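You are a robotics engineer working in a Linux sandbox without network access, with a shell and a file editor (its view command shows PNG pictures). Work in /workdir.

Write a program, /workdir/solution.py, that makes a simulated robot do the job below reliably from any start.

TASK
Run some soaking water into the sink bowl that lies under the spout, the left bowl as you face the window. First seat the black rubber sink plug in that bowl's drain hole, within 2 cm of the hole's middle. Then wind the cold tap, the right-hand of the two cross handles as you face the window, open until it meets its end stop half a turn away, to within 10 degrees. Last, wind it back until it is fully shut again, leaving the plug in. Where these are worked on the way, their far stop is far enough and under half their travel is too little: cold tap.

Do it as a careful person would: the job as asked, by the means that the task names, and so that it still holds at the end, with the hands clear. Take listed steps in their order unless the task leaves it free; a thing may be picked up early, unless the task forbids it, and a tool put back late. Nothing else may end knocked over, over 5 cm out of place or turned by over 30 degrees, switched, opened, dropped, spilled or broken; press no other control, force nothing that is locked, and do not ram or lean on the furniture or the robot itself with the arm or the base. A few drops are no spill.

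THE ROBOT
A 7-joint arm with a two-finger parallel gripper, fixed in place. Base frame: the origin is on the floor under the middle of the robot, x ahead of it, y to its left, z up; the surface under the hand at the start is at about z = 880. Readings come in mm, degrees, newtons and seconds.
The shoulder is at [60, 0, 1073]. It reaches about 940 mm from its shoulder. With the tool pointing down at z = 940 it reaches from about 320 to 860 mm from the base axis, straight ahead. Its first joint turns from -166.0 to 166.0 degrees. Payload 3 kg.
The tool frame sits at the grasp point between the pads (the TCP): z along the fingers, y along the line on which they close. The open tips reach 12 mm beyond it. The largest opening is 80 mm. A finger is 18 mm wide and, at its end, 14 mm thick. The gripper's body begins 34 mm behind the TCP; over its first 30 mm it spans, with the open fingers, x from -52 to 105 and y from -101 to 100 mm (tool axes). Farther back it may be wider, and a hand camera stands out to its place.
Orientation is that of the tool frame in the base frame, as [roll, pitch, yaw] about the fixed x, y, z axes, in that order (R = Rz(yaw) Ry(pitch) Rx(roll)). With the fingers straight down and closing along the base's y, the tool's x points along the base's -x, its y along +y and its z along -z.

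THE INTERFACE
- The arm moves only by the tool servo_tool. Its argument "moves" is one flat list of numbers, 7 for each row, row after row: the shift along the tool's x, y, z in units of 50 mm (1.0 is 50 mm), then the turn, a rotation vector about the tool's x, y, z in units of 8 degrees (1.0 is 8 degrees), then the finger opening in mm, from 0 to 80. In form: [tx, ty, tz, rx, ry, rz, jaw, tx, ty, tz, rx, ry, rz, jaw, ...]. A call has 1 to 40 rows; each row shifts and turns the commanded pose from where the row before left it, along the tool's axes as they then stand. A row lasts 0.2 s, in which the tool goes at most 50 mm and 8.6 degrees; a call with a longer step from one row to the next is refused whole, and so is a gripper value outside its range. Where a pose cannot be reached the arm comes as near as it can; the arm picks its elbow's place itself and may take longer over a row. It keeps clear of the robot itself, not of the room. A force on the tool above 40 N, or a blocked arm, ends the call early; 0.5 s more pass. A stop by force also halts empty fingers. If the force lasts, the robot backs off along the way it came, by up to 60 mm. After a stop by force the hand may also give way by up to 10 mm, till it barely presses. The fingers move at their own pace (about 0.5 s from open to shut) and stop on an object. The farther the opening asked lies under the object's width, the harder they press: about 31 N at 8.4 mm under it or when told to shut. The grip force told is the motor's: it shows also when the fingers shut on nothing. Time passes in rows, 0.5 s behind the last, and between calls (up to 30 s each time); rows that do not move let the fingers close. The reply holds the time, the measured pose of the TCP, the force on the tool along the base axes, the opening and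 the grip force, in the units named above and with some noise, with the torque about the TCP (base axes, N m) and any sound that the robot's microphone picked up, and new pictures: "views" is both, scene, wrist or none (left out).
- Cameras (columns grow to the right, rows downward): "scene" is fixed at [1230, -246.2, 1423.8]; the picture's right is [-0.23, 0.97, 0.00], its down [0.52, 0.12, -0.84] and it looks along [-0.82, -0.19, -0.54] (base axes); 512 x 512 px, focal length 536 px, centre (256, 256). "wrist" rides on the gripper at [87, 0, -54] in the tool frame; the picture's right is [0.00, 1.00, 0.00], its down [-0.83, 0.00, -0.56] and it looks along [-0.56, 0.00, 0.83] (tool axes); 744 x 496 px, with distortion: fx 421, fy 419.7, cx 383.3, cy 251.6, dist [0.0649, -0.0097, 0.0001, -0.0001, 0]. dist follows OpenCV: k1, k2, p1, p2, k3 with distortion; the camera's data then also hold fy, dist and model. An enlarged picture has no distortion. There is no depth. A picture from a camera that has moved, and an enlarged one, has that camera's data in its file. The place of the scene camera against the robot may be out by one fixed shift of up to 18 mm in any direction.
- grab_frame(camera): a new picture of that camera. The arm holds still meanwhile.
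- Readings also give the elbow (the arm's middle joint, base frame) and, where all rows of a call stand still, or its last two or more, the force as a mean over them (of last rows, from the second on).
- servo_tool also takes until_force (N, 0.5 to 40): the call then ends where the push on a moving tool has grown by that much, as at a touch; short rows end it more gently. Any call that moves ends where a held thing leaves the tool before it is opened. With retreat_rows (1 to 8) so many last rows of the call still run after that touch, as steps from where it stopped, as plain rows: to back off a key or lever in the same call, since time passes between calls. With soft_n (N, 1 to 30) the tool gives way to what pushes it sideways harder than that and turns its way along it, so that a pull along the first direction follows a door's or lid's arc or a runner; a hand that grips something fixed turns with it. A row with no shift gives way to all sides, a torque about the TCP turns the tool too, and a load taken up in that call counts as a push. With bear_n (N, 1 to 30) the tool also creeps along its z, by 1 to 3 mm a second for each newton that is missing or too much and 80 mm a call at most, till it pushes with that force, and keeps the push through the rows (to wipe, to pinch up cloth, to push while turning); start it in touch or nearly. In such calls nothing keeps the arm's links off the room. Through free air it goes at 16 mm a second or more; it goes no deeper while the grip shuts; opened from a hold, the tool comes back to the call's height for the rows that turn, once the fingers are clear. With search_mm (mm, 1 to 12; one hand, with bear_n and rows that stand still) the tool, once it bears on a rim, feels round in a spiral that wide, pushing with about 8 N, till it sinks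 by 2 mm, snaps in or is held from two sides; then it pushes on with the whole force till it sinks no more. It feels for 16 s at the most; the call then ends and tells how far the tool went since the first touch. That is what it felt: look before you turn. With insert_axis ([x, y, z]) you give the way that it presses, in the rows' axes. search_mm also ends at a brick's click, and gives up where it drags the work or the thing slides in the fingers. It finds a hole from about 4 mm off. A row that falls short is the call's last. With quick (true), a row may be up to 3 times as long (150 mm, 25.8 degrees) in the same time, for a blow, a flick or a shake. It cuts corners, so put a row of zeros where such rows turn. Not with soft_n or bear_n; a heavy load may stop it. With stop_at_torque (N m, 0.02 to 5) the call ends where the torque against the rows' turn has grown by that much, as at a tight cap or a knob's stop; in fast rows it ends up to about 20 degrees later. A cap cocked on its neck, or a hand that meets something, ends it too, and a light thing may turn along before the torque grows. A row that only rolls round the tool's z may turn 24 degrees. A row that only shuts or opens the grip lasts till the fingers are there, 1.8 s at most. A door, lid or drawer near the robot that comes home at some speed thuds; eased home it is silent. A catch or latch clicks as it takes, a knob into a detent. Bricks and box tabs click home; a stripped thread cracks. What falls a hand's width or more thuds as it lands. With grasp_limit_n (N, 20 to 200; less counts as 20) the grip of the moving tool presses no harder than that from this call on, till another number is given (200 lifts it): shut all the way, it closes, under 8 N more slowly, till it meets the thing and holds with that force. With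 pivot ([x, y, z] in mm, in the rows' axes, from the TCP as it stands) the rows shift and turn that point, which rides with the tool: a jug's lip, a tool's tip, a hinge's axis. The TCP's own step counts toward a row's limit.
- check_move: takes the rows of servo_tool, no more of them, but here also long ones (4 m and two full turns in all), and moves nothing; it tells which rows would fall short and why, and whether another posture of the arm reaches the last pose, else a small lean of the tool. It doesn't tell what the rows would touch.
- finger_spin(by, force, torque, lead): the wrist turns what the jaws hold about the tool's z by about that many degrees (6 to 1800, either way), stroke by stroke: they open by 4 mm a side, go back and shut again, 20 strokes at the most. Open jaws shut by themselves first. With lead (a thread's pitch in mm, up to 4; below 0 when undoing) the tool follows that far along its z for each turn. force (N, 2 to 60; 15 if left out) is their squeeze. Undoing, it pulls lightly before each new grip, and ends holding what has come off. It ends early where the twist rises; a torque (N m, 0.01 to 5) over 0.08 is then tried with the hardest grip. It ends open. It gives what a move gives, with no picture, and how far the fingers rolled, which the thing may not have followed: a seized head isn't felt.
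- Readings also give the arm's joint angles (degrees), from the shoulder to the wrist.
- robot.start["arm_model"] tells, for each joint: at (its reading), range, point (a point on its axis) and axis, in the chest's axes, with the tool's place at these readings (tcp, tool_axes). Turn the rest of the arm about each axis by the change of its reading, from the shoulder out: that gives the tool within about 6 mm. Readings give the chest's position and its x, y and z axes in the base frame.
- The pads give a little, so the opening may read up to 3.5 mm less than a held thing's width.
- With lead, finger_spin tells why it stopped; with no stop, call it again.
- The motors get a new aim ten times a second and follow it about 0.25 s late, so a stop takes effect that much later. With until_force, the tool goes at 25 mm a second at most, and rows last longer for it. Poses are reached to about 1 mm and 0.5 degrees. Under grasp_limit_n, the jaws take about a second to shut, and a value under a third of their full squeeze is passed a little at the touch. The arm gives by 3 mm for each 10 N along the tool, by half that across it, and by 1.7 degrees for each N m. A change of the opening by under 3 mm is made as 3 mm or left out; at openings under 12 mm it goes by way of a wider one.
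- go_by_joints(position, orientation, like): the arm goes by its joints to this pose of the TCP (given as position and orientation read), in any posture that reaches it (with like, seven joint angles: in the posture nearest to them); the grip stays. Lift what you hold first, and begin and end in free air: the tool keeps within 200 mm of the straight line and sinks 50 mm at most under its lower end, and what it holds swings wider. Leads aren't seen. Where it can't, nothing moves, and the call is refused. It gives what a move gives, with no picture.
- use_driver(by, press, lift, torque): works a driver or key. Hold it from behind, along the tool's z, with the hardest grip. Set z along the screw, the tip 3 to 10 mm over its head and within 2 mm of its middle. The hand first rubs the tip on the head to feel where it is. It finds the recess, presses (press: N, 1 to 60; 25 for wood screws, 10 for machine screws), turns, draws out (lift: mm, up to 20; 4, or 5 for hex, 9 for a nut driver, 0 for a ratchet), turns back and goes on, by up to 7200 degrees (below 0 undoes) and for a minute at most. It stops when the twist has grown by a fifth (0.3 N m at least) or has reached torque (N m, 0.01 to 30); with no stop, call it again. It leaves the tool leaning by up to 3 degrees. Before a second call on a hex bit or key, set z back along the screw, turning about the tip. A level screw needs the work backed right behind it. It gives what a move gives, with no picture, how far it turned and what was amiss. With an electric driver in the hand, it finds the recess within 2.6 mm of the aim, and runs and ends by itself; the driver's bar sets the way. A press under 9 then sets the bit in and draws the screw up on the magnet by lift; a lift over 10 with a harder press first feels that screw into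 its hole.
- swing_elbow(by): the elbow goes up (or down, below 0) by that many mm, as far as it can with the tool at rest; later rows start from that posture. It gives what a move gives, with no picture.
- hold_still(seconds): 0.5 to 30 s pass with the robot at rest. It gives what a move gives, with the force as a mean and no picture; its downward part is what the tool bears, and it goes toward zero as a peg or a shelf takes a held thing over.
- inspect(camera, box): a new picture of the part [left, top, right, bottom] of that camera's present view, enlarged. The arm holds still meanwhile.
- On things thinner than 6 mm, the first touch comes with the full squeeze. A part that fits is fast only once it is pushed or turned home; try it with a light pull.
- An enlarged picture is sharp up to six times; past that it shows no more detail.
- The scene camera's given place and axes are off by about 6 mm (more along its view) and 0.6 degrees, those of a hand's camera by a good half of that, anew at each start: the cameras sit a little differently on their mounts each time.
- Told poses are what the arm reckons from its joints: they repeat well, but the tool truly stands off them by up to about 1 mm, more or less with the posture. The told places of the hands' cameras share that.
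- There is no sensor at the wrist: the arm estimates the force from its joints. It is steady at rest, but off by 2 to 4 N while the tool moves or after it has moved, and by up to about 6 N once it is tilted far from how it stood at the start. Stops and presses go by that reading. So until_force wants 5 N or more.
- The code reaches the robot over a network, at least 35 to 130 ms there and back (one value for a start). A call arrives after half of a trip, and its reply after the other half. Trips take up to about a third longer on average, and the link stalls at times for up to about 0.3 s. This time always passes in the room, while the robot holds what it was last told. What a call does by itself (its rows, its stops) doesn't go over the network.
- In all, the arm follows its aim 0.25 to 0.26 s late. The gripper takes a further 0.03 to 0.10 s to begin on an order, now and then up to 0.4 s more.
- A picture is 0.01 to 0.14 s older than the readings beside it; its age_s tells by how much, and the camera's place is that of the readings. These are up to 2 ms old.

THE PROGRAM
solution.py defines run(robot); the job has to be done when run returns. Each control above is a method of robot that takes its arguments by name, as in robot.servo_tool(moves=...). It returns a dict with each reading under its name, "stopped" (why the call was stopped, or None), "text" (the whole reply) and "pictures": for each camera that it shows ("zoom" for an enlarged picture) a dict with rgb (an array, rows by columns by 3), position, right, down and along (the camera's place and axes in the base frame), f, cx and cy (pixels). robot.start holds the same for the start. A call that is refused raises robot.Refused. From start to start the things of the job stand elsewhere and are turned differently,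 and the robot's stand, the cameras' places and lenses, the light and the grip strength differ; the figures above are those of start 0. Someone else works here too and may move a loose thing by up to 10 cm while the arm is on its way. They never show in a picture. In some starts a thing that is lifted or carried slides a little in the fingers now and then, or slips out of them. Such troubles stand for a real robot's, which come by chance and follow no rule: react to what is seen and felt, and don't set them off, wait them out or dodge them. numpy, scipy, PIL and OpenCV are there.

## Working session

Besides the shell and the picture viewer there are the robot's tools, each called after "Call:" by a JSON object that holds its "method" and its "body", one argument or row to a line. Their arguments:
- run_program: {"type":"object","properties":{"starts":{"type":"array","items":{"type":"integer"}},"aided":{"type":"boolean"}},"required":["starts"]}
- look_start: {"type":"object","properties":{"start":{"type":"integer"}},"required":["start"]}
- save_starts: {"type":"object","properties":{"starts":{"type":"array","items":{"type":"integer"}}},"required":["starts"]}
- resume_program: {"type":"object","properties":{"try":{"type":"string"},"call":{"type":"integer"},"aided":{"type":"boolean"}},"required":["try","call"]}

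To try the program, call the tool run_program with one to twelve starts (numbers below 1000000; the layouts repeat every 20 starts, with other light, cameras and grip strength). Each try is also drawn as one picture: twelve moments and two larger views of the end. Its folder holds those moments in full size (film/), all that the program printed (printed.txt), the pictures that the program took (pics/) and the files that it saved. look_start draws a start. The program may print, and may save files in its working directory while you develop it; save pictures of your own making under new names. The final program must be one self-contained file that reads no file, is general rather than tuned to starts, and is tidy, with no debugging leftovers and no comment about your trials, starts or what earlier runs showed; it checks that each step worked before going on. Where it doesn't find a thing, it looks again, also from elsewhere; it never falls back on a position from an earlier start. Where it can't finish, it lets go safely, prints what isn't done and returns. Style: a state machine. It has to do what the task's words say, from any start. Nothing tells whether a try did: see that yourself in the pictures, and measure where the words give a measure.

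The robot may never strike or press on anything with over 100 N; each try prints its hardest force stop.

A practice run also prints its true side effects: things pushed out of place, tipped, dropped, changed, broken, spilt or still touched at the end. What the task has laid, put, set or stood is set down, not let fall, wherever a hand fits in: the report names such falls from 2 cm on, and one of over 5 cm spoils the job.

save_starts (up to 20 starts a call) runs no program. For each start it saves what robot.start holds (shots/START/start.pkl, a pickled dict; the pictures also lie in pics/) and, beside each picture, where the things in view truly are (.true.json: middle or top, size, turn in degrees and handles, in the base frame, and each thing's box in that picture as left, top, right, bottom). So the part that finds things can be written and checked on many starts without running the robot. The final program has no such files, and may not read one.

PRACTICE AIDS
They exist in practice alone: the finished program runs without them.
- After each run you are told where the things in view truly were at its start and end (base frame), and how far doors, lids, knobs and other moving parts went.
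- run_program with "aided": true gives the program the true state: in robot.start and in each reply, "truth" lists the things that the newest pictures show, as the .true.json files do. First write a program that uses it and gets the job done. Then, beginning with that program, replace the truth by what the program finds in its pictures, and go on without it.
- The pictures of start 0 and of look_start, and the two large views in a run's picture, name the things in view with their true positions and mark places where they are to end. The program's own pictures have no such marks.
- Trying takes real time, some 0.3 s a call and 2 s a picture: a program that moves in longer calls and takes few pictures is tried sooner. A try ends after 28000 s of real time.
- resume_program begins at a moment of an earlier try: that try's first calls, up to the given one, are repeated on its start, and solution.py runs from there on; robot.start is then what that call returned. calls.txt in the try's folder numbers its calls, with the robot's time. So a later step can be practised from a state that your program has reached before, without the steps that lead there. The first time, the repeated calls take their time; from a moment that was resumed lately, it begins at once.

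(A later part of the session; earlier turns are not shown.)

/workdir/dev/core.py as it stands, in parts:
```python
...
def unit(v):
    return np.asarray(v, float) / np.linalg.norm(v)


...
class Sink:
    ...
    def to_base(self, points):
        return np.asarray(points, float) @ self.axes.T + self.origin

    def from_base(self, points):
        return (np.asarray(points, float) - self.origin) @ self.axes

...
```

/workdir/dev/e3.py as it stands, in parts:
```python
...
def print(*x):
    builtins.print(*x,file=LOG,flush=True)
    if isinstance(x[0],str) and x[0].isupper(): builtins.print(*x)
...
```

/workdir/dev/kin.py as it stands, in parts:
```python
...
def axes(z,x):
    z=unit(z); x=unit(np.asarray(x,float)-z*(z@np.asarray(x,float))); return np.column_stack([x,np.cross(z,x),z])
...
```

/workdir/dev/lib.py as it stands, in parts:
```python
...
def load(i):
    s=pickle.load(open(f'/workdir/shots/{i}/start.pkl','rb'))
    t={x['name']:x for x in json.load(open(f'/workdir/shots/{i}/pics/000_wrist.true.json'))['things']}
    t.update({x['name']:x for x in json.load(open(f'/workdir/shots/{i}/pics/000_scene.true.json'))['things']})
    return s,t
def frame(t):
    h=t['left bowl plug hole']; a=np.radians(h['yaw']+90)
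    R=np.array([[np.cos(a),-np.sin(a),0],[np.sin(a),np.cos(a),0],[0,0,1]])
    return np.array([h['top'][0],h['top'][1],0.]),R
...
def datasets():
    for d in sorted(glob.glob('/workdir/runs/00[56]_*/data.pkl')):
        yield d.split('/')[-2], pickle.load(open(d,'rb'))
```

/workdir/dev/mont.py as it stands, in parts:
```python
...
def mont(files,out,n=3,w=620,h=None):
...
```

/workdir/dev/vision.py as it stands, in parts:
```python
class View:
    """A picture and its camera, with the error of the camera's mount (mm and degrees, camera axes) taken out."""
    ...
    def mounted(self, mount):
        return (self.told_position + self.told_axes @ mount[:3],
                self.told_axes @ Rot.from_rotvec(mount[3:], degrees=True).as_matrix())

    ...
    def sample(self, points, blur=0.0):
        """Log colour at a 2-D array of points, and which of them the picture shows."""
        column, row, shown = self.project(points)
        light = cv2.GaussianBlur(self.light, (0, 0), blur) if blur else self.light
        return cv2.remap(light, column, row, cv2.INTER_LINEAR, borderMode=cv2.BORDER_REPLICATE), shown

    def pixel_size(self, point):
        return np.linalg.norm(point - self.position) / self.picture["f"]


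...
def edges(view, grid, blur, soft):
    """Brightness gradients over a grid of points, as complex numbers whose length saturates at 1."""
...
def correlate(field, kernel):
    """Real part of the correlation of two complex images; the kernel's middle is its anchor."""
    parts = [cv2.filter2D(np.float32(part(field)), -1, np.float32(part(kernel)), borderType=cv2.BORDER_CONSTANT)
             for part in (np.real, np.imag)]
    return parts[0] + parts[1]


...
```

```bash
cd /workdir; cat dev/consts.py; echo -----; cat dev/vision.py; echo ------; cat dev/v1.py; echo -----; cat dev/lib.py; echo ----; cat dev/mont.py
```

```text
BOWL_MIDDLES = np.array([[-13.0, 131.0], [-13.0, -379.0]])
BOWL_HALF = np.array([174.0, 229.0])
BOWL_CORNER = 95.0
SINK_FRONT_U = -257.0
-----


class View:
    """A picture and its camera, with the error of the camera's mount (mm and degrees, camera axes) taken out."""

    def __init__(self, picture, mount=np.zeros(6)):
        self.picture = picture
        self.told_position = np.array(picture["position"], float)
        self.told_axes = np.column_stack([picture["right"], picture["down"], picture["along"]])
        self.position, self.axes = self.mounted(mount)
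        self.light = np.log(picture["rgb"].astype(np.float32) + 8)

    def mounted(self, mount):
        return (self.told_position + self.told_axes @ mount[:3],
                self.told_axes @ Rot.from_rotvec(mount[3:], degrees=True).as_matrix())

    def project(self, points):
        picture = self.picture
        local = (points - self.position) @ self.axes
        depth = np.maximum(local[..., 2], 1e-3)
        x, y = np.clip(local[..., 0] / depth, -1.6, 1.6), np.clip(local[..., 1] / depth, -1.6, 1.6)
        k1, k2, p1, p2, k3 = picture.get("dist", np.zeros(5))
        r2 = x * x + y * y
        gain = 1 + r2 * (k1 + r2 * (k2 + r2 * k3))
        column = picture["f"] * (x * gain + 2 * p1 * x * y + p2 * (r2 + 2 * x * x)) + picture["cx"]
        row = picture.get("fy", picture["f"]) * (y * gain + p1 * (r2 + 2 * y * y) + 2 * p2 * x * y) + picture["cy"]
        height, width = self.light.shape[:2]
        shown = (local[..., 2] > 1) & (column > 1) & (column < width - 2) & (row > 1) & (row < height - 2)
        return column.astype(np.float32), row.astype(np.float32), shown

    def sample(self, points, blur=0.0):
        """Log colour at a 2-D array of points, and which of them the picture shows."""
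        column, row, shown = self.project(points)
        light = cv2.GaussianBlur(self.light, (0, 0), blur) if blur else self.light
        return cv2.remap(light, column, row, cv2.INTER_LINEAR, borderMode=cv2.BORDER_REPLICATE), shown

    def pixel_size(self, point):
        return np.linalg.norm(point - self.position) / self.picture["f"]


def level_grid(centre, half, cell):
    steps = np.arange(-round(half / cell), round(half / cell) + 1) * cell
    x, y = np.meshgrid(steps, steps)
    return np.stack([x, y, 0 * x], axis=-1) + centre


def edges(view, grid, blur, soft):
    """Brightness gradients over a grid of points, as complex numbers whose length saturates at 1."""
    colour, shown = view.sample(grid, 0.6)
    grey = cv2.GaussianBlur(colour.mean(axis=2), (0, 0), blur)
    along_y, along_x = np.gradient(grey)
    slope = (along_x + 1j * along_y) * cv2.erode(shown.astype(np.uint8), np.ones((5, 5), np.uint8))
    return slope / np.sqrt(np.abs(slope) ** 2 + soft ** 2)


def correlate(field, kernel):
    """Real part of the correlation of two complex images; the kernel's middle is its anchor."""
    parts = [cv2.filter2D(np.float32(part(field)), -1, np.float32(part(kernel)), borderType=cv2.BORDER_CONSTANT)
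             for part in (np.real, np.imag)]
    return parts[0] + parts[1]


def sink_outline():
    """Points on the rims of the bowls and on the sink's front edge, and their normals, as u + iv."""
    points, normals = [], []
    for middle in BOWL_MIDDLES:
        for a in np.linspace(0, 2 * np.pi, 480, endpoint=False):
            ray = np.exp(1j * a)
            inner = BOWL_HALF - BOWL_CORNER
            probe = ray * 215
            core = np.clip(probe.real, -inner[0], inner[0]) + 1j * np.clip(probe.imag, -inner[1], inner[1])
            normal = (probe - core) / abs(probe - core)
            points.append(complex(*middle) + core + normal * BOWL_CORNER)
            normals.append(normal)
    front = SINK_FRONT_U + 1j * np.linspace(-650, 400, 240)
    return np.append(points, front), np.append(normals, np.ones(len(front)))


def match_sink(view, centre, half, cell, yaws):
    """The best place of the sink's outline in a picture: (share of the outline that is matched, Sink)."""
    grid = level_grid(np.array([centre[0], centre[1], TOP_Z]), half + 750, cell)
    slope = edges(view, grid, 1.0, 0.015 * cell)
    field = slope * slope
    points, normals = sink_outline()
    reach, best = round(750 / cell), (-1.0, None)
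    near = np.abs(grid[..., :2] - centre[:2]).max(axis=-1) <= half
    for yaw in yaws:
        spin = np.exp(1j * np.radians(yaw))
        at = points * spin / cell + reach * (1 + 1j)
        kernel = np.zeros((2 * reach + 1, 2 * reach + 1), complex)
        np.add.at(kernel, (np.round(at.imag).astype(int), np.round(at.real).astype(int)), (normals * spin) ** 2 / len(points))
        in_front = grid[..., 0] * spin.real + grid[..., 1] * spin.imag > -COUNTER_U
        score = np.where(near & in_front, correlate(field, kernel), -1)
        peak = np.unravel_index(score.argmax(), score.shape)
        if score[peak] > best[0]:
            best = (float(score[peak]), Sink(*grid[peak][:2], yaw))
    return best


def find_sink(view):
    score, sink = match_sink(view, np.zeros(3), 1000, 10.0, np.arange(-180, 180, 2.0))
    return match_sink(view, sink.origin, 24, 3.0, sink.yaw + np.arange(-2, 2.1, 0.4))
------
from lib import load, datasets, rect, frame
exec(open('core.py').read()+open('consts.py').read()+open('vision.py').read())
import time
np.set_printoptions(precision=1,suppress=True,linewidth=200)
acc=[]
for n,d in datasets():
    o,R=frame(d['t']); acc.append(rect(d['survey'],o,R,880,u=(-300,250),v=(-650,420),s=.7))
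M=np.median(acc,0); M=(255*(M/255)**.6).astype(np.uint8)[:,:,::-1].copy()
for p in sink_outline()[0][::6]: cv2.circle(M,(int(round((420-p.imag)/.7)),int(round((250-p.real)/.7))),1,(0,255,0),-1)
cv2.imwrite('m.png',M)
for n,d in datasets():
    o,R=frame(d['t']); yaw=d['t']['left bowl plug hole']['yaw']+90; out=[]
    for p in (d['start']['scene'],d['start']['wrist'],d['survey']):
        t0=time.time(); sc,s=find_sink(View(p)); out.append('%.2f %s %5.1f'%(sc,((s.origin-o)@R)[:2].round(),(s.yaw-yaw+180)%360-180))
    print(n,*['%-28s'%x for x in out],round(time.time()-t0,1))
-----
import pickle, json, numpy as np, cv2
def load(i):
    s=pickle.load(open(f'/workdir/shots/{i}/start.pkl','rb'))
    t={x['name']:x for x in json.load(open(f'/workdir/shots/{i}/pics/000_wrist.true.json'))['things']}
    t.update({x['name']:x for x in json.load(open(f'/workdir/shots/{i}/pics/000_scene.true.json'))['things']})
    return s,t
def frame(t):
    h=t['left bowl plug hole']; a=np.radians(h['yaw']+90)
    R=np.array([[np.cos(a),-np.sin(a),0],[np.sin(a),np.cos(a),0],[0,0,1]])
    return np.array([h['top'][0],h['top'][1],0.]),R
def project(p,P):
    d=np.asarray(P,float)-p['position']
    z=d@p['along']; x=(d@p['right'])/z; y=(d@p['down'])/z
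    if 'dist' in p:
        k1,k2,p1,p2,k3=p['dist']; r2=x*x+y*y
        g=1+k1*r2+k2*r2*r2+k3*r2**3
        bad=(r2>2.0)|(z<=0)
        x,y=x*g+2*p1*x*y+p2*(r2+2*x*x),y*g+p1*(r2+2*y*y)+2*p2*x*y
        x=np.where(bad,-9,x)
    return np.stack([p['f']*x+p['cx'],p.get('fy',p['f'])*y+p['cy']],-1)
def rect(p,o,R,z,u=(-500,300),v=(-700,600),s=1.0):
    U,V=np.meshgrid(np.arange(u[1],u[0],-s),np.arange(v[1],v[0],-s),indexing='ij')
    P=o+U[...,None]*R[:,0]+V[...,None]*R[:,1]+np.array([0,0,z])
    q=project(p,P).astype(np.float32)
    return cv2.remap(p['rgb'],q[...,0],q[...,1],cv2.INTER_LINEAR)
def loadpic(path):
    p=json.load(open(path[:-4]+'.json'))
    for k in ('position','right','down','along','dist'):
        if k in p: p[k]=np.array(p[k],float)
    p['rgb']=cv2.imread(path)[:,:,::-1].copy(); return p
import glob
def datasets():
    for d in sorted(glob.glob('/workdir/runs/00[56]_*/data.pkl')):
        yield d.split('/')[-2], pickle.load(open(d,'rb'))
----
import sys,cv2,numpy as np
def mont(files,out,n=3,w=620,h=None):
    ims=[cv2.imread(f) if isinstance(f,str) else f for f in files]
    h=h or int(w*2/3); L=[]
    for f,im in zip(files,ims):
        s=min(w/im.shape[1],h/im.shape[0]); im=cv2.resize(im,None,fx=s,fy=s,interpolation=cv2.INTER_AREA)
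        c=np.zeros((h,w,3),np.uint8); c[:min(h,im.shape[0]),:min(w,im.shape[1])]=im[:h,:w]
        if isinstance(f,str): cv2.putText(c,f.split('/')[-1][:-4],(5,18),0,.55,(0,255,0),1)
        L.append(c)
    while len(L)%n: L.append(L[0]*0)
    cv2.imwrite(out,np.vstack([np.hstack(L[i:i+n]) for i in range(0,len(L),n)]))
if __name__=='__main__': mont(sys.argv[3:],'/workdir/dev/m.png',int(sys.argv[1]),int(sys.argv[2]))
```

```bash
cd /workdir/dev; cat > t1.py <<'E'
from lib import *
from mont import mont
D=list(datasets())
print([n for n,d in D])
n,d=D[0]
print(list(d))
print({k:(v if k!='rgb' else v.shape) for k,v in d['survey'].items() if k not in('truth',)})
print(d['survey']['truth'])
ks=['survey','plug0_0','plug0_1','plug0_2','plug0_3','down','held0','held1','drain0','drain1','drain2','seated','tap2','tap1','tap0','opened']
mont([d[k]['rgb'][:,:,::-1].copy() for k in ks],'m.png',4,480)
E
python t1.py
```

```text
['005_start0', '005_start1', '005_start2', '005_start4', '005_start5', '005_start6', '005_start7', '005_start8', '006_start29', '006_start30', '006_start31', '006_start32', '006_start35', '006_start36', '006_start37', '006_start38', '006_start39', '006_start43', '006_start53', '006_start54']
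['t', 'start', 'survey', 'plug0_0', 'plug0_1', 'plug0_2', 'plug0_3', 'down', 'held0', 'held1', 'drain0', 'drain1', 'drain2', 'seated', 'tap2', 'tap1', 'tap0', 'opened', 'tapend', 'end']
{'position': array([ 293.1,  -97.2, 1403.3]), 'right': array([ 0.7069,  0.7073, -0.0036]), 'down': array([ 0.6279, -0.6251,  0.4638]), 'along': array([ 0.3258, -0.3301, -0.886 ]), 'f': 421.0, 'cx': 383.3, 'cy': 251.6, 'fy': 419.7, 'dist': array([ 0.0649, -0.0097,  0.0001, -0.0001,  0.    ]), 'model': 'radial', 'age_s': 0.036, 'rgb': (496, 744, 3), 'tcp': array([ 349.1, -154.6, 1340. ]), 'tool': array([[-0.7022777 ,  0.7068145 , -0.08496643],
       [ 0.7022777 ,  0.70739045,  0.0800299 ],
       [ 0.11667074, -0.00346681, -0.9931646 ]])}
{'sink plug': {'name': 'sink plug', 'centre': [317.0, -328.0, 895.0], 'size': [54.0, 54.0, 30.0], 'yaw': -36.0, 'tilt': 0, 'foot_top_z': [880.0, 910.0], 'handles': [[317.0, -328.0, 905.0]]}, 'left bowl plug hole': {'name': 'left bowl plug hole', 'top': [734.0, -363.0, 738.0], 'size': [42.0, 42.0], 'yaw': -135.0}, 'cold tap': {'name': 'cold tap', 'centre': [642.0, -596.0, 1049.0], 'handles': [[635.0, -590.0, 1049.0]], 'moves': 'turns', 'axis': [-0.71, 0.71, 0.0], 'pivot': [682.0, -636.0, 1049.0], 'now': 0.0, 'shut_open': [0.0, 180.0]}, 'swivel spout': {'name': 'swivel spout', 'centre': [760.0, -482.0, 1215.0], 'handles': [[762.0, -465.0, 1261.0]], 'moves': 'turns', 'axis': [0.0, 0.0, 1.0], 'pivot': [749.0, -569.0, 1088.0], 'now': 0.0, 'shut_open': [0.0, 104.0]}}
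```

View /workdir/dev/m.png

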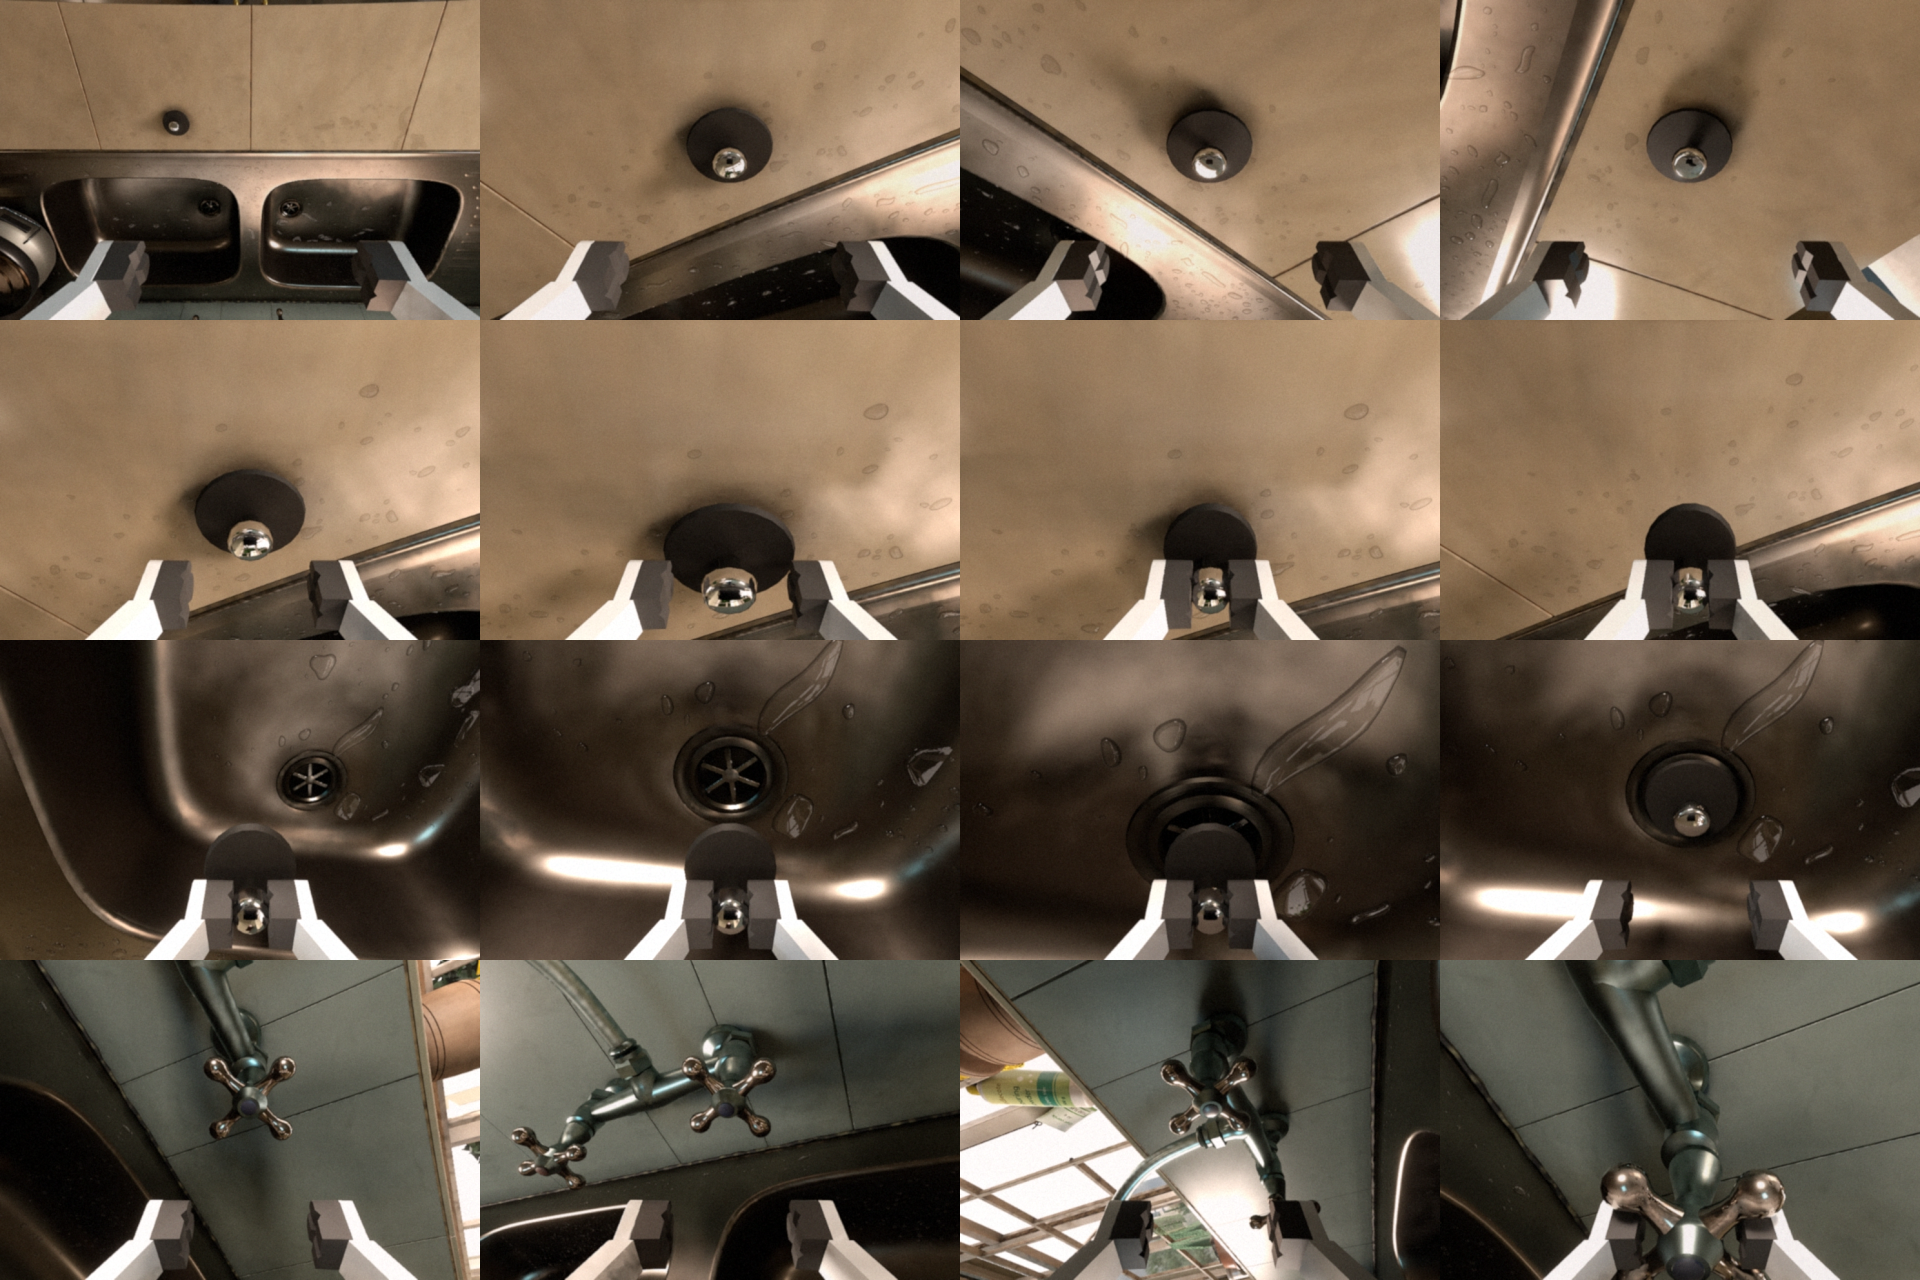

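```bash
cd /workdir/dev; cat > vision2.py <<'E'


def plane_grid(centre, axes, half, cell):
    steps = np.arange(-round(half / cell), round(half / cell) + 1) * cell
    a, b = np.meshgrid(steps, steps)
    return centre + a[..., None] * axes[:, 0] + b[..., None] * axes[:, 1]


def ring_kernel(radii, cell, order):
    """Outward normals (to the given power) on circles, for correlate."""
    reach = int(max(radii) / cell) + 2
    steps = np.arange(-reach, reach + 1)
    at = steps[None, :] + 1j * steps[:, None]
    weight = sum(np.maximum(0, 1 - np.abs(np.abs(at) - radius / cell)) for radius in radii)
    return weight * np.exp(1j * order * np.angle(at)) / weight.sum()


def spot_disc(view, centre, axes, half, radius, allowed=None):
    """The best dark disc in a plane near centre: (share of its rim that shows, middle)."""
    cell = max(0.8, view.pixel_size(centre))
    grid = plane_grid(centre, axes, half + radius + 5, cell)
    score = correlate(edges(view, grid, 1.0, 0.05), ring_kernel([radius], cell, 1))
    score[np.linalg.norm(grid - centre, axis=-1) > half] = -1
    if allowed is not None:
        score[~allowed(grid)] = -1
    peak = np.unravel_index(score.argmax(), score.shape)
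    return float(score[peak]), grid[peak]


def trace_ring(view, centre, axes, radius, line=False, band=3.0):
    """Fits a circle to a dark disc's rim, or to a thin dark line: (middle, radius, share of the circle that fits)."""
    angles = np.linspace(0, 2 * np.pi, 120, endpoint=False)
    rays = np.column_stack([np.cos(angles), np.sin(angles)])
    for band in (band, 1.8):
        radii = radius + np.arange(-band - 2, band + 2, 0.1)
        colour, shown = view.sample(centre + radii[None, :, None] * (rays @ axes[:, :2].T)[:, None, :], 0.7)
        grey = cv2.GaussianBlur(colour.mean(axis=2), (0, 0), 3, sigmaY=0.6)
        strength = np.gradient(grey, 0.1, axis=1)
        if line:
            strength = np.gradient(strength, 0.1, axis=1)
        strength, radii = strength[:, 20:-20], radii[20:-20]
        seen = shown.all(axis=1) & (strength.max(axis=1) > 0.02)
        found = radii[strength.argmax(axis=1)]
        model = np.column_stack([rays, np.ones(len(rays))])
        fit = np.array([0, 0, radius], float)
        for scale in (3, 2, 1, 1, 0.6, 0.6, 0.4, 0.4):
            weight = seen / (1 + ((found - model @ fit) / scale) ** 2)
            fit = np.linalg.lstsq(model * weight[:, None], found * weight, rcond=None)[0]
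        share = float(np.mean(seen & (np.abs(found - model @ fit) < max(0.6, 0.7 * view.pixel_size(centre)))))
        centre, radius = centre + axes[:, :2] @ fit[:2], fit[2]
    return centre, radius, share
E
cat > v2.py <<'E'
from lib import load, datasets, rect, frame
exec(open('core.py').read()+open('consts.py').read()+open('vision.py').read()+open('vision2.py').read())
import time
np.set_printoptions(precision=1,suppress=True,linewidth=220)
I=np.eye(3)
for n,d in datasets():
    o,R=frame(d['t']); s=Sink(*o[:2],d['t']['left bowl plug hole']['yaw']+90); out=[]
    for k in d:
        if k=='survey' or k.startswith('plug0') or k=='down':
            v=View(d[k]); tp=np.array(d[k]['truth']['sink plug']['centre']); tp[2]=892
            if k=='survey':
                sc,c=spot_disc(v,s.to_base([-390,-125,892]),I,600,27,lambda g:np.abs(s.from_base(g)[...,0]+370)<170)
            else: sc,c=spot_disc(v,tp+[5,5,0],I,110,27)
            c,r,sh=trace_ring(v,c,I,27)
            e=(c-tp)@d[k]['tool']
            out.append('%.2f %.2f %4.1f %5.1f %5.1f'%(sc,sh,r,e[0],e[1]))
    print(n[4:].ljust(8),' | '.join(out))
E
time python v2.py
```

```text
start0   0.95 0.96 26.0  -0.1   3.8 | 0.90 0.87 25.8   2.4   1.6 | 0.89 0.99 25.8   1.6   1.6 | 0.88 1.00 25.8   1.3   0.9 | 0.73 0.63 25.3   2.6   0.9 | 0.60 0.61 25.7   3.4  -0.0
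start1   0.96 1.00 26.9   2.8  -3.4 | 0.97 1.00 26.8   3.4  -3.2 | 0.93 1.00 26.9   3.5  -2.4 | 0.97 1.00 26.8   3.0  -2.1 | 0.79 0.83 26.9   3.8  -3.2 | 0.73 0.59 27.5   3.7  -3.1
start2   0.95 0.97 25.6   8.6   0.6 | 0.83 0.97 24.9   7.6   0.1 | 0.79 0.97 25.0   6.4   1.6 | 0.82 0.97 24.9   5.1   1.1 | 0.65 0.95 24.5   6.2  -4.2 | 0.50 0.53 25.8  11.7   3.0
start4   0.93 0.93 26.2   0.1  -2.0 | 0.90 0.96 26.1   0.6  -2.4 | 0.85 0.92 26.1  -0.4  -1.8 | 0.91 0.94 26.1  -1.8  -2.7 | 0.71 0.81 25.9   1.7  -2.6 | 0.57 0.56 25.9   2.8  -2.6
start5   0.96 1.00 26.6   3.9  -3.4 | 0.91 0.93 27.1   6.1  13.9 | 0.56 0.59 26.7   3.0  -3.7 | 0.76 0.61 26.3   4.3  -5.1 | 0.59 0.29 26.2  14.3   5.3 | 0.62 0.63 27.6   2.3  -1.9
start6   0.98 1.00 26.5  -1.4  -4.1 | 0.96 0.98 26.3   0.3  -2.4 | 0.95 1.00 26.3   1.7  -2.8 | 0.95 0.97 26.4   2.7  -1.7 | 0.48 0.32 25.1  12.3   3.4 | 0.63 0.42 26.2   3.1  -1.4
start7   0.91 0.99 27.0   5.5  -0.3 | 0.76 1.00 27.8   1.9  -0.1 | 0.56 1.00 27.9   1.3  -0.9 | 0.83 1.00 27.8   2.2  -1.5 | 0.58 0.80 28.5   0.2   0.2 | 0.52 0.28 25.1  12.3  -6.3
start8   0.96 1.00 26.3   0.9  -6.2 | 0.91 1.00 25.7   2.0  -3.3 | 0.91 0.88 25.8   1.4  -1.7 | 0.72 0.80 25.8   3.3  -0.8 | 0.87 0.92 25.6   2.5  -2.8 | 0.64 0.64 25.2   3.5  -2.8
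start29  0.97 1.00 26.5   7.1   0.4 | 0.97 1.00 27.1   4.0   1.1 | 0.91 1.00 27.2   4.3   0.8 | 0.95 1.00 27.3   4.6   0.8 | 0.76 0.87 27.4   3.2   1.0 | 0.68 0.65 27.9   2.1   1.4
start30  0.96 0.97 26.9   4.3   7.7 | 0.90 0.95 26.7   3.1   5.1 | 0.95 1.00 26.7   2.1   2.5 | 0.98 1.00 26.8   4.1   1.3 | 0.63 0.72 26.7   3.5   4.8 | 0.74 0.56 27.2   3.2   4.9
start31  0.97 1.00 26.3   1.6  -6.1 | 0.93 0.92 26.2   1.5  -4.4 | 0.94 1.00 26.3   2.2  -3.8 | 0.93 0.93 26.4   1.4  -2.5 | 0.87 0.78 26.1   1.9  -4.7 | 0.65 0.63 25.4   1.1  -4.6
start32  0.95 0.88 26.4   1.1   2.8 | 0.90 0.96 26.3   2.7   3.9 | 0.50 0.78 26.3   1.1   4.2 | 0.85 0.91 26.3   0.1   2.5 | 0.71 0.82 26.1   3.7   3.7 | 0.58 0.58 26.3   4.3   3.7
start35  0.95 0.82 26.2   4.4  -1.3 | 0.94 0.79 26.6   1.5  -4.1 | 0.97 1.00 26.6   2.4  -3.7 | 0.94 1.00 26.7   2.0  -2.5 | 0.64 0.68 26.3   1.4  -4.0 | 0.73 0.62 25.8   0.9  -4.6
start36  0.96 0.84 26.6   3.8  -1.8 | 0.94 0.88 27.7   1.8  -0.2 | 0.65 1.00 27.9   2.6  -1.2 | 0.64 0.99 27.8   2.7  -2.2 | 0.39 0.38 28.6   5.2   2.1 | 0.60 0.38 26.1   3.2  -2.2
start37  0.97 1.00 26.2   0.1  -1.7 | 0.89 1.00 25.5   0.2  -2.6 | 0.88 1.00 25.6   0.1  -3.3 | 0.90 1.00 25.6   1.2  -3.3 | 0.70 0.83 25.1   2.3  -2.7 | 0.57 0.32 27.0   7.5   0.7
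start38  0.96 1.00 25.6   3.1   4.3 | 0.89 1.00 25.4   3.2   0.7 | 0.89 0.98 25.5   4.0   0.4 | 0.89 1.00 25.5   4.4   1.1 | 0.52 0.64 24.7   0.4  -0.2 | 0.57 0.52 26.1   6.3   2.0
start39  0.97 0.97 26.5   0.7   4.1 | 0.97 0.95 26.7   2.6   5.5 | 0.96 1.00 26.7   1.4   5.0 | 0.97 1.00 26.7   1.6   3.4 | 0.82 0.76 26.6   2.8   5.8 | 0.65 0.65 26.0   1.4   6.2
start43  0.95 0.84 25.9  -1.0   6.0 | 0.84 0.85 25.6   2.5   1.2 | 0.87 1.00 25.6   1.3  -0.6 | 0.88 1.00 25.6   2.8  -2.1 | 0.73 0.58 25.3   3.3   0.6 | 0.59 0.47 26.0   4.7  -1.6
start53  0.96 0.98 26.4  -2.3   2.0 | 0.90 1.00 25.8   0.4   1.5 | 0.91 1.00 25.8   2.4   0.2 | 0.92 1.00 25.7   3.5   1.6 | 0.67 0.82 25.4   1.6   0.9 | 0.55 0.30 25.6  18.1   0.5
start54  0.97 1.00 26.7   4.7  -4.1 | 0.97 0.96 27.2   2.9  -3.8 | 0.86 0.79 27.3   1.4  -3.2 | 0.73 0.63 26.2   0.5  -2.0 | 0.97 0.86 27.5   1.7  -4.5 | 0.74 0.58 27.6  -0.6  -3.1
real	0m12.747s
user	0m11.627s
sys	0m1.118s
```

```bash
cd /workdir/dev; python - <<'E'
s=open('vision2.py').read()
s=s.replace("grey = cv2.GaussianBlur(colour.mean(axis=2), (0, 0), 3, sigmaY=0.6)\n","grey = cv2.GaussianBlur(np.exp(colour).mean(axis=2), (0, 0), 3, sigmaY=0.6)\n        grey /= grey.mean(axis=1, keepdims=True)\n")
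s+='''

class Sighting:
    """Where the hand camera saw a landmark, in its own axes; size_ratio is the true size over the apparent one."""

    def __init__(self, view, point, size_ratio=1.0, depth_error=0.01):
        self.view = view
        self.local = (point - view.position) @ view.axes * size_ratio
        ray, reach = unit(self.local), np.linalg.norm(self.local)
        along = np.outer(ray, ray)
        self.weight = (np.eye(3) - along) / (0.2 + 0.001 * reach) + along / (depth_error * reach)

    def misfit(self, mount, place):
        position, axes = self.view.mounted(mount)
        return self.weight @ ((place - position) @ axes - self.local)


def adjust(landmarks):
    """Fits the camera's mount and the landmarks, each (height, sightings): (mount, places, worst misfit of each)."""
    def misfits(x):
        return [[sighting.misfit(x[:6], place) for sighting in sightings]
                for (_, sightings), place in zip(landmarks, x[6:].reshape(-1, 3))]

    def residuals(x):
        heights = [(place[2] - height) / 0.7 for (height, _), place in zip(landmarks, x[6:].reshape(-1, 3))]
        return np.concatenate([x[:6] / MOUNT_SPREAD, heights, *[np.ravel(m) for m in misfits(x)]])

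    first = [s[0].view.position + s[0].view.axes @ s[0].local for _, s in landmarks]
    x = least_squares(residuals, np.concatenate([np.zeros(6), *first])).x
    return x[:6], x[6:].reshape(-1, 3), [np.linalg.norm(m, axis=1).max() for m in misfits(x)]
MOUNT_SPREAD = np.array([3.0, 3.0, 4.5, 0.3, 0.3, 0.3])
'''
open('vision2.py','w').write(s)
E
cat > v3.py <<'E'
from lib import load, datasets, rect, frame
exec(open('core.py').read()+open('consts.py').read()+open('vision.py').read()+open('vision2.py').read())
import time,pickle,sys
np.set_printoptions(precision=1,suppress=True,linewidth=220)
I=np.eye(3); R0=float(sys.argv[1]); Z=float(sys.argv[2]); M={}; E=[]
for n,d in datasets():
    o,R=frame(d['t']); s=Sink(*o[:2],d['t']['left bowl plug hole']['yaw']+90); out=[]
    last=max(int(k[4]) for k in d if k.startswith('plug'))
    S=[]; mount=np.zeros(6)
    for j in range(4):
        k=f'plug{last}_{j}'
        v=View(d[k],mount); tp=np.array(d[k]['truth']['sink plug']['centre']); tp[2]=Z
        sc,c=spot_disc(v,tp+[5,5,0],I,110,27)
        c,r,sh=trace_ring(v,c,I,27)
        S.append(Sighting(v,c,R0/r)); out.append('%.2f %.2f %.1f'%(sc,sh,r))
        mount,P,w=adjust([(Z,S)]); 
        if j>=2: out.append('%s %.1f'%(P[0]-tp,w[0]))
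    M[n]=mount; E.append([*mount,w[0]])
    v=View(d['down'],mount); c,r,sh=trace_ring(v,P[0],I,R0)
    print(n[4:].ljust(8),' | '.join(out),mount[:3],mount[3:]*10,'down',(c-P[0])@d['down']['tool'],round(r,1),round(sh,2))
pickle.dump(M,open('mounts.pkl','wb')); np.set_printoptions(precision=2); print(np.mean(E,0),np.std(E,0))
E
time python v3.py 27 892
```

```text
start0   0.90 0.93 26.0 | 0.95 1.00 26.8 | 0.94 0.99 26.9 | [ 0.4  0.5 -0.2] 0.2 | 0.79 0.74 27.0 | [ 0.3  0.5 -0.2] 0.4 [-0.9  1.6 -5. ] [-0.6 -0.8 -0.4] down [-1.6  0.1 -0. ] 26.4 0.55
start1   0.97 1.00 26.9 | 0.92 1.00 27.0 | 0.97 1.00 27.0 | [-0.5  0.4 -0. ] 0.2 | 0.79 0.86 27.1 | [-0.5  0.5 -0. ] 0.6 [2.5 2.5 1.4] [-0.   0.7  0. ] down [0.  0.1 0. ] 27.5 0.62
start2   0.83 1.00 25.0 | 0.92 1.00 26.9 | 0.98 1.00 26.8 | [-0.4  0.7 -0.3] 0.5 | 0.74 0.86 26.9 | [-0.4  0.8 -0.3] 0.5 [-0.3  5.4 -7.9] [-1.3  0.   0.1] down [-0.7 -0.1  0. ] 27.4 0.66
start4   0.90 0.96 26.2 | 0.86 0.92 26.8 | 0.93 0.94 27.0 | [ 0.4  1.1 -0.1] 0.7 | 0.75 0.78 27.0 | [ 0.3  1.1 -0.1] 0.6 [ 2.9 -0.3 -4.9] [ 0.1  0.4 -0.3] down [-0.4 -0.2 -0. ] 27.5 0.57
start5   0.94 0.97 27.0 | 0.95 1.00 27.0 | 0.97 0.95 26.9 | [-0.   1.6 -0.1] 0.2 | 0.74 0.75 27.2 | [-0.   1.6 -0.1] 0.5 [2.8 3.4 2.6] [-0.6  1.1  0.2] down [-0.7  0.3 -0. ] 27.7 0.57
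start6   0.96 0.98 26.5 | 0.97 0.98 26.9 | 0.97 0.98 26.9 | [ 0.1 -0.9 -0.1] 0.2 | 0.80 0.69 27.1 | [ 0.1 -0.9 -0.1] 0.4 [ 1.5  1.2 -2. ] [ 0.   0.3 -0.1] down [-0.9  0.1  0. ] 27.2 0.44
start7   0.76 1.00 27.9 | 0.80 1.00 27.2 | 0.97 1.00 27.1 | [0.5 0.6 0.1] 0.3 | 0.80 0.75 27.3 | [0.6 0.6 0.1] 0.7 [0.4 1.4 6.7] [-0.7  0.9  0.5] down [-0.8  0.2  0. ] 27.6 0.58
start8   0.91 1.00 25.8 | 0.96 0.90 27.0 | 0.79 0.84 27.0 | [ 0.3 -1.4 -0.2] 0.5 | 0.97 1.00 27.1 | [ 0.5 -1.3 -0.2] 1.1 [ 1.7  2.1 -4.8] [-1.8  1.6  0.7] down [-0.3  0.4 -0.1] 27.2 0.69
start29  0.97 1.00 27.2 | 0.94 1.00 27.1 | 0.97 1.00 27.2 | [ 0.3 -0.  -0. ] 0.5 | 0.78 0.83 27.0 | [ 0.4 -0.  -0. ] 0.5 [-1.   3.   4.1] [-1.4 -0.3 -0. ] down [-0.7  0.4  0. ] 27.4 0.63
start30  0.90 0.95 26.8 | 0.94 1.00 27.0 | 0.98 1.00 27.1 | [ 1.5  1.4 -0.1] 0.4 | 0.64 0.74 27.0 | [ 1.4  1.4 -0.1] 0.5 [-2.9  3.4  1.3] [-0.3 -1.  -0.2] down [-0.4  0.1 -0. ] 27.6 0.59
start31  0.93 0.95 26.3 | 0.95 1.00 27.0 | 0.90 0.94 27.2 | [-0.6 -0.7 -0.1] 0.8 | 0.86 0.79 27.0 | [-0.7 -0.8 -0.1] 1.0 [ 3.5  0.8 -2.6] [-0.5  0.5 -0.3] down [-1.  -0.1 -0.1] 26.9 0.51
start32  0.90 0.95 26.3 | 0.53 0.77 26.9 | 0.93 0.92 27.0 | [-0.6 -1.4 -0.1] 0.5 | 0.74 0.82 27.0 | [-0.6 -1.4 -0.1] 0.5 [-2.7  1.4 -2.6] [-0.1 -0.8 -0. ] down [-0.4  0.  -0. ] 27.5 0.57
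start35  0.95 0.88 26.7 | 0.98 1.00 27.0 | 0.89 1.00 27.1 | [-1.1 -0.  -0. ] 0.3 | 0.80 0.63 26.4 | [-1.1 -0.4 -0. ] 2.9 [ 3.   0.  -1.1] [-3.6  0.6 -0.1] down [-1.2 -0.2  0. ] 26.6 0.59
start36  0.84 1.00 27.9 | 0.83 0.98 27.2 | 0.95 1.00 27.1 | [ 1.2 -0.1  0.1] 0.4 | 0.74 0.73 27.3 | [ 1.1 -0.1  0.1] 0.7 [0.6 2.  6.9] [-0.4  0.2  0.1] down [-0.1  0.3 -0. ] 27.8 0.54
start37  0.89 1.00 25.7 | 0.96 1.00 26.9 | 0.97 1.00 26.9 | [ 0.7 -0.3 -0.2] 0.4 | 0.78 0.85 26.9 | [ 0.6 -0.2 -0.2] 0.5 [ 2.9  1.  -7.5] [ 0.3  0.3 -0.4] down [ 0.  -0.4 -0. ] 27.2 0.61
start38  0.90 1.00 25.6 | 0.95 0.98 26.9 | 0.97 1.00 26.9 | [ 0.3 -0.6 -0.2] 0.3 | 0.79 0.82 26.9 | [ 0.2 -0.6 -0.2] 0.4 [-0.9  3.2 -6.1] [-0.3 -0.5 -0.2] down [-0.7 -0.1 -0. ] 27.7 0.61
start39  0.97 1.00 26.8 | 0.97 1.00 26.9 | 0.97 1.00 27.0 | [ 0.4  1.1 -0.1] 0.3 | 0.81 0.78 27.0 | [ 0.5  1.2 -0. ] 0.6 [-4.4  1.8  0.2] [-0.7 -0.3  0.6] down [-1.2  0.4 -0. ] 26.8 0.49
start43  0.84 0.89 25.7 | 0.97 0.98 26.8 | 0.95 0.99 26.9 | [ 1.8 -0.2 -0.2] 0.3 | 0.77 0.73 27.0 | [ 1.7 -0.2 -0.2] 0.4 [ 0.4  2.5 -5.7] [-1.1 -0.1 -0.2] down [-0.2 -0.1  0. ] 27.2 0.47
start53  0.90 1.00 25.9 | 0.96 1.00 26.8 | 0.97 1.00 26.9 | [ 1.1 -1.3 -0.2] 0.7 | 0.77 0.81 27.0 | [ 1.  -1.4 -0.2] 0.9 [-1.5  1.5 -5.3] [-1.1 -1.4 -0.7] down [-0.4 -0.3  0. ] 27.5 0.55
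start54  0.98 1.00 27.2 | 0.96 0.89 27.5 | 0.68 0.54 27.5 | [ 1.  -1.1  0. ] 1.5 | 0.98 1.00 26.7 | [ 1.1 -1.2  0. ] 1.6 [2.9 1.8 3.1] [-1.5  0.4 -0.3] down [-0.1 -0.  -0.1] 26.9 0.61
[ 0.54  1.99 -1.46 -0.08  0.01 -0.    0.76] [2.25 1.26 4.44 0.09 0.07 0.03 0.57]
real	0m4.335s
user	0m4.417s
sys	0m0.211s
```

```bash
cd /workdir/dev; for a in "27 890" "27 889" "26.7 891" "27.3 888"; do echo $a; python v3.py $a | tail -3 | cut -c1-260; done
```

```text
27 890
start53  0.94 1.00 26.3 | 0.96 1.00 26.9 | 0.97 1.00 26.9 | [ 1.1 -1.3 -0.1] 0.7 | 0.77 0.80 27.0 | [ 1.  -1.4 -0.1] 0.9 [-1.5  0.5 -3.8] [-0.9 -1.4 -0.7] down [-0.4 -0.3  0. ] 27.5 0.55
start54  0.97 1.00 27.5 | 0.95 0.89 27.6 | 0.68 0.55 27.5 | [ 0.4 -0.5  0.1] 1.5 | 0.98 1.00 26.8 | [ 0.5 -0.6  0.1] 1.6 [2.9 0.7 4.8] [-1.2  0.4 -0.3] down [-0.1 -0.  -0.1] 26.9 0.62
[ 0.54  0.98  0.12 -0.05  0.01 -0.    0.69] [2.25 1.23 4.46 0.07 0.07 0.03 0.35]
27 889
start53  0.95 1.00 26.5 | 0.96 1.00 26.9 | 0.97 1.00 26.9 | [ 1.1 -1.3 -0.1] 0.7 | 0.77 0.79 27.0 | [ 1.  -1.4 -0.1] 0.9 [-1.5 -0.  -3. ] [-0.8 -1.4 -0.7] down [-0.5 -0.3  0. ] 27.5 0.55
start54  0.95 1.00 27.7 | 0.95 0.89 27.7 | 0.67 0.53 27.6 | [ 0.1 -0.2  0.1] 1.6 | 0.98 1.00 26.8 | [ 0.2 -0.2  0.1] 1.7 [2.9 0.1 5.7] [-1.1  0.4 -0.3] down [-0.1 -0.  -0.1] 26.9 0.62
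[ 0.54  0.49  0.89 -0.03  0.01 -0.    0.68] [2.25 1.21 4.41 0.06 0.07 0.03 0.35]
26.7 891
start53  0.92 1.00 26.1 | 0.96 1.00 26.6 | 0.97 1.00 26.6 | [ 1.1 -1.3 -0.1] 0.7 | 0.77 0.81 26.6 | [ 1.  -1.3 -0.1] 0.9 [-1.5  1.1 -3. ] [-0.4 -1.4 -0.6] down [ 0.1 -0.3  0. ] 27.0 0.55
start54  0.97 1.00 27.4 | 0.96 0.89 27.3 | 0.70 0.53 27.3 | [ 0.7 -0.7  0.1] 1.6 | 0.97 1.00 26.4 | [ 0.7 -0.8  0.1] 2.0 [2.9 1.4 5.5] [-0.8  0.3 -0.3] down [0.3 0.  0.1] 26.5 0.62
[ 0.56  1.67  0.86  0.    0.01 -0.    0.7 ] [2.23 1.2  4.41 0.06 0.07 0.03 0.34]
27.3 888
start53  0.95 1.00 26.7 | 0.95 1.00 27.2 | 0.97 1.00 27.2 | [ 1.1 -1.3 -0.1] 0.7 | 0.74 0.81 27.5 | [ 1.1 -1.5 -0.1] 1.1 [-1.6 -0.7 -3.8] [-1.2 -1.4 -0.7] down [-0.9 -0.3  0. ] 27.9 0.56
start54  0.93 1.00 27.8 | 0.94 0.89 28.0 | 0.65 0.46 27.8 | [-0.6  0.2  0.1] 1.2 | 0.98 1.00 27.2 | [-0.4  0.1  0.1] 1.7 [ 2.7 -0.8  5. ] [-1.7  0.2 -0.3] down [-0.6 -0.1 -0.3] 27.4 0.62
[ 0.51 -0.19  0.19 -0.08  0.01 -0.01  0.86] [2.27 1.23 4.49 0.06 0.07 0.03 0.33]
```

```bash
cd /workdir/dev; python v3.py 27 889 >/dev/null; cat > v4.py <<'E'
from lib import load, datasets, rect, frame
from mont import mont
exec(open('core.py').read()+open('consts.py').read()+open('vision.py').read()+open('vision2.py').read())
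import time,pickle,sys
np.set_printoptions(precision=1,suppress=True,linewidth=220)
M=pickle.load(open('mounts.pkl','rb')); L=[]; A={}
for n,d in datasets():
    o,R=frame(d['t']); s=Sink(*o[:2],d['t']['left bowl plug hole']['yaw']+90); out=[]
    for k in ('drain0','drain1','seated'):
        v=View(d[k],M[n]); c,sh=v.sample(plane_grid(s.to_base([0,0,744]),s.axes,50,.25))
        g=np.clip((c-np.percentile(c,1))/(np.percentile(c,99.5)-np.percentile(c,1)),0,1)
        im=(g*255).astype(np.uint8)[:,:,::-1].copy(); A.setdefault(k,[]).append(im)
for k in A:
    ims=[np.mean(A[k],0).astype(np.uint8)]+A[k][:9]
    for im in ims:
        im=im.copy()
        for r in (23,38):
            for a in range(0,360,30): cv2.circle(im,(int(200+4*r*np.cos(np.radians(a))),int(200+4*r*np.sin(np.radians(a)))),2,(0,255,0),-1)
        L.append(im)
mont(L,'m.png',5,380,380)
E
python v4.py
```

```text
(no output)
```

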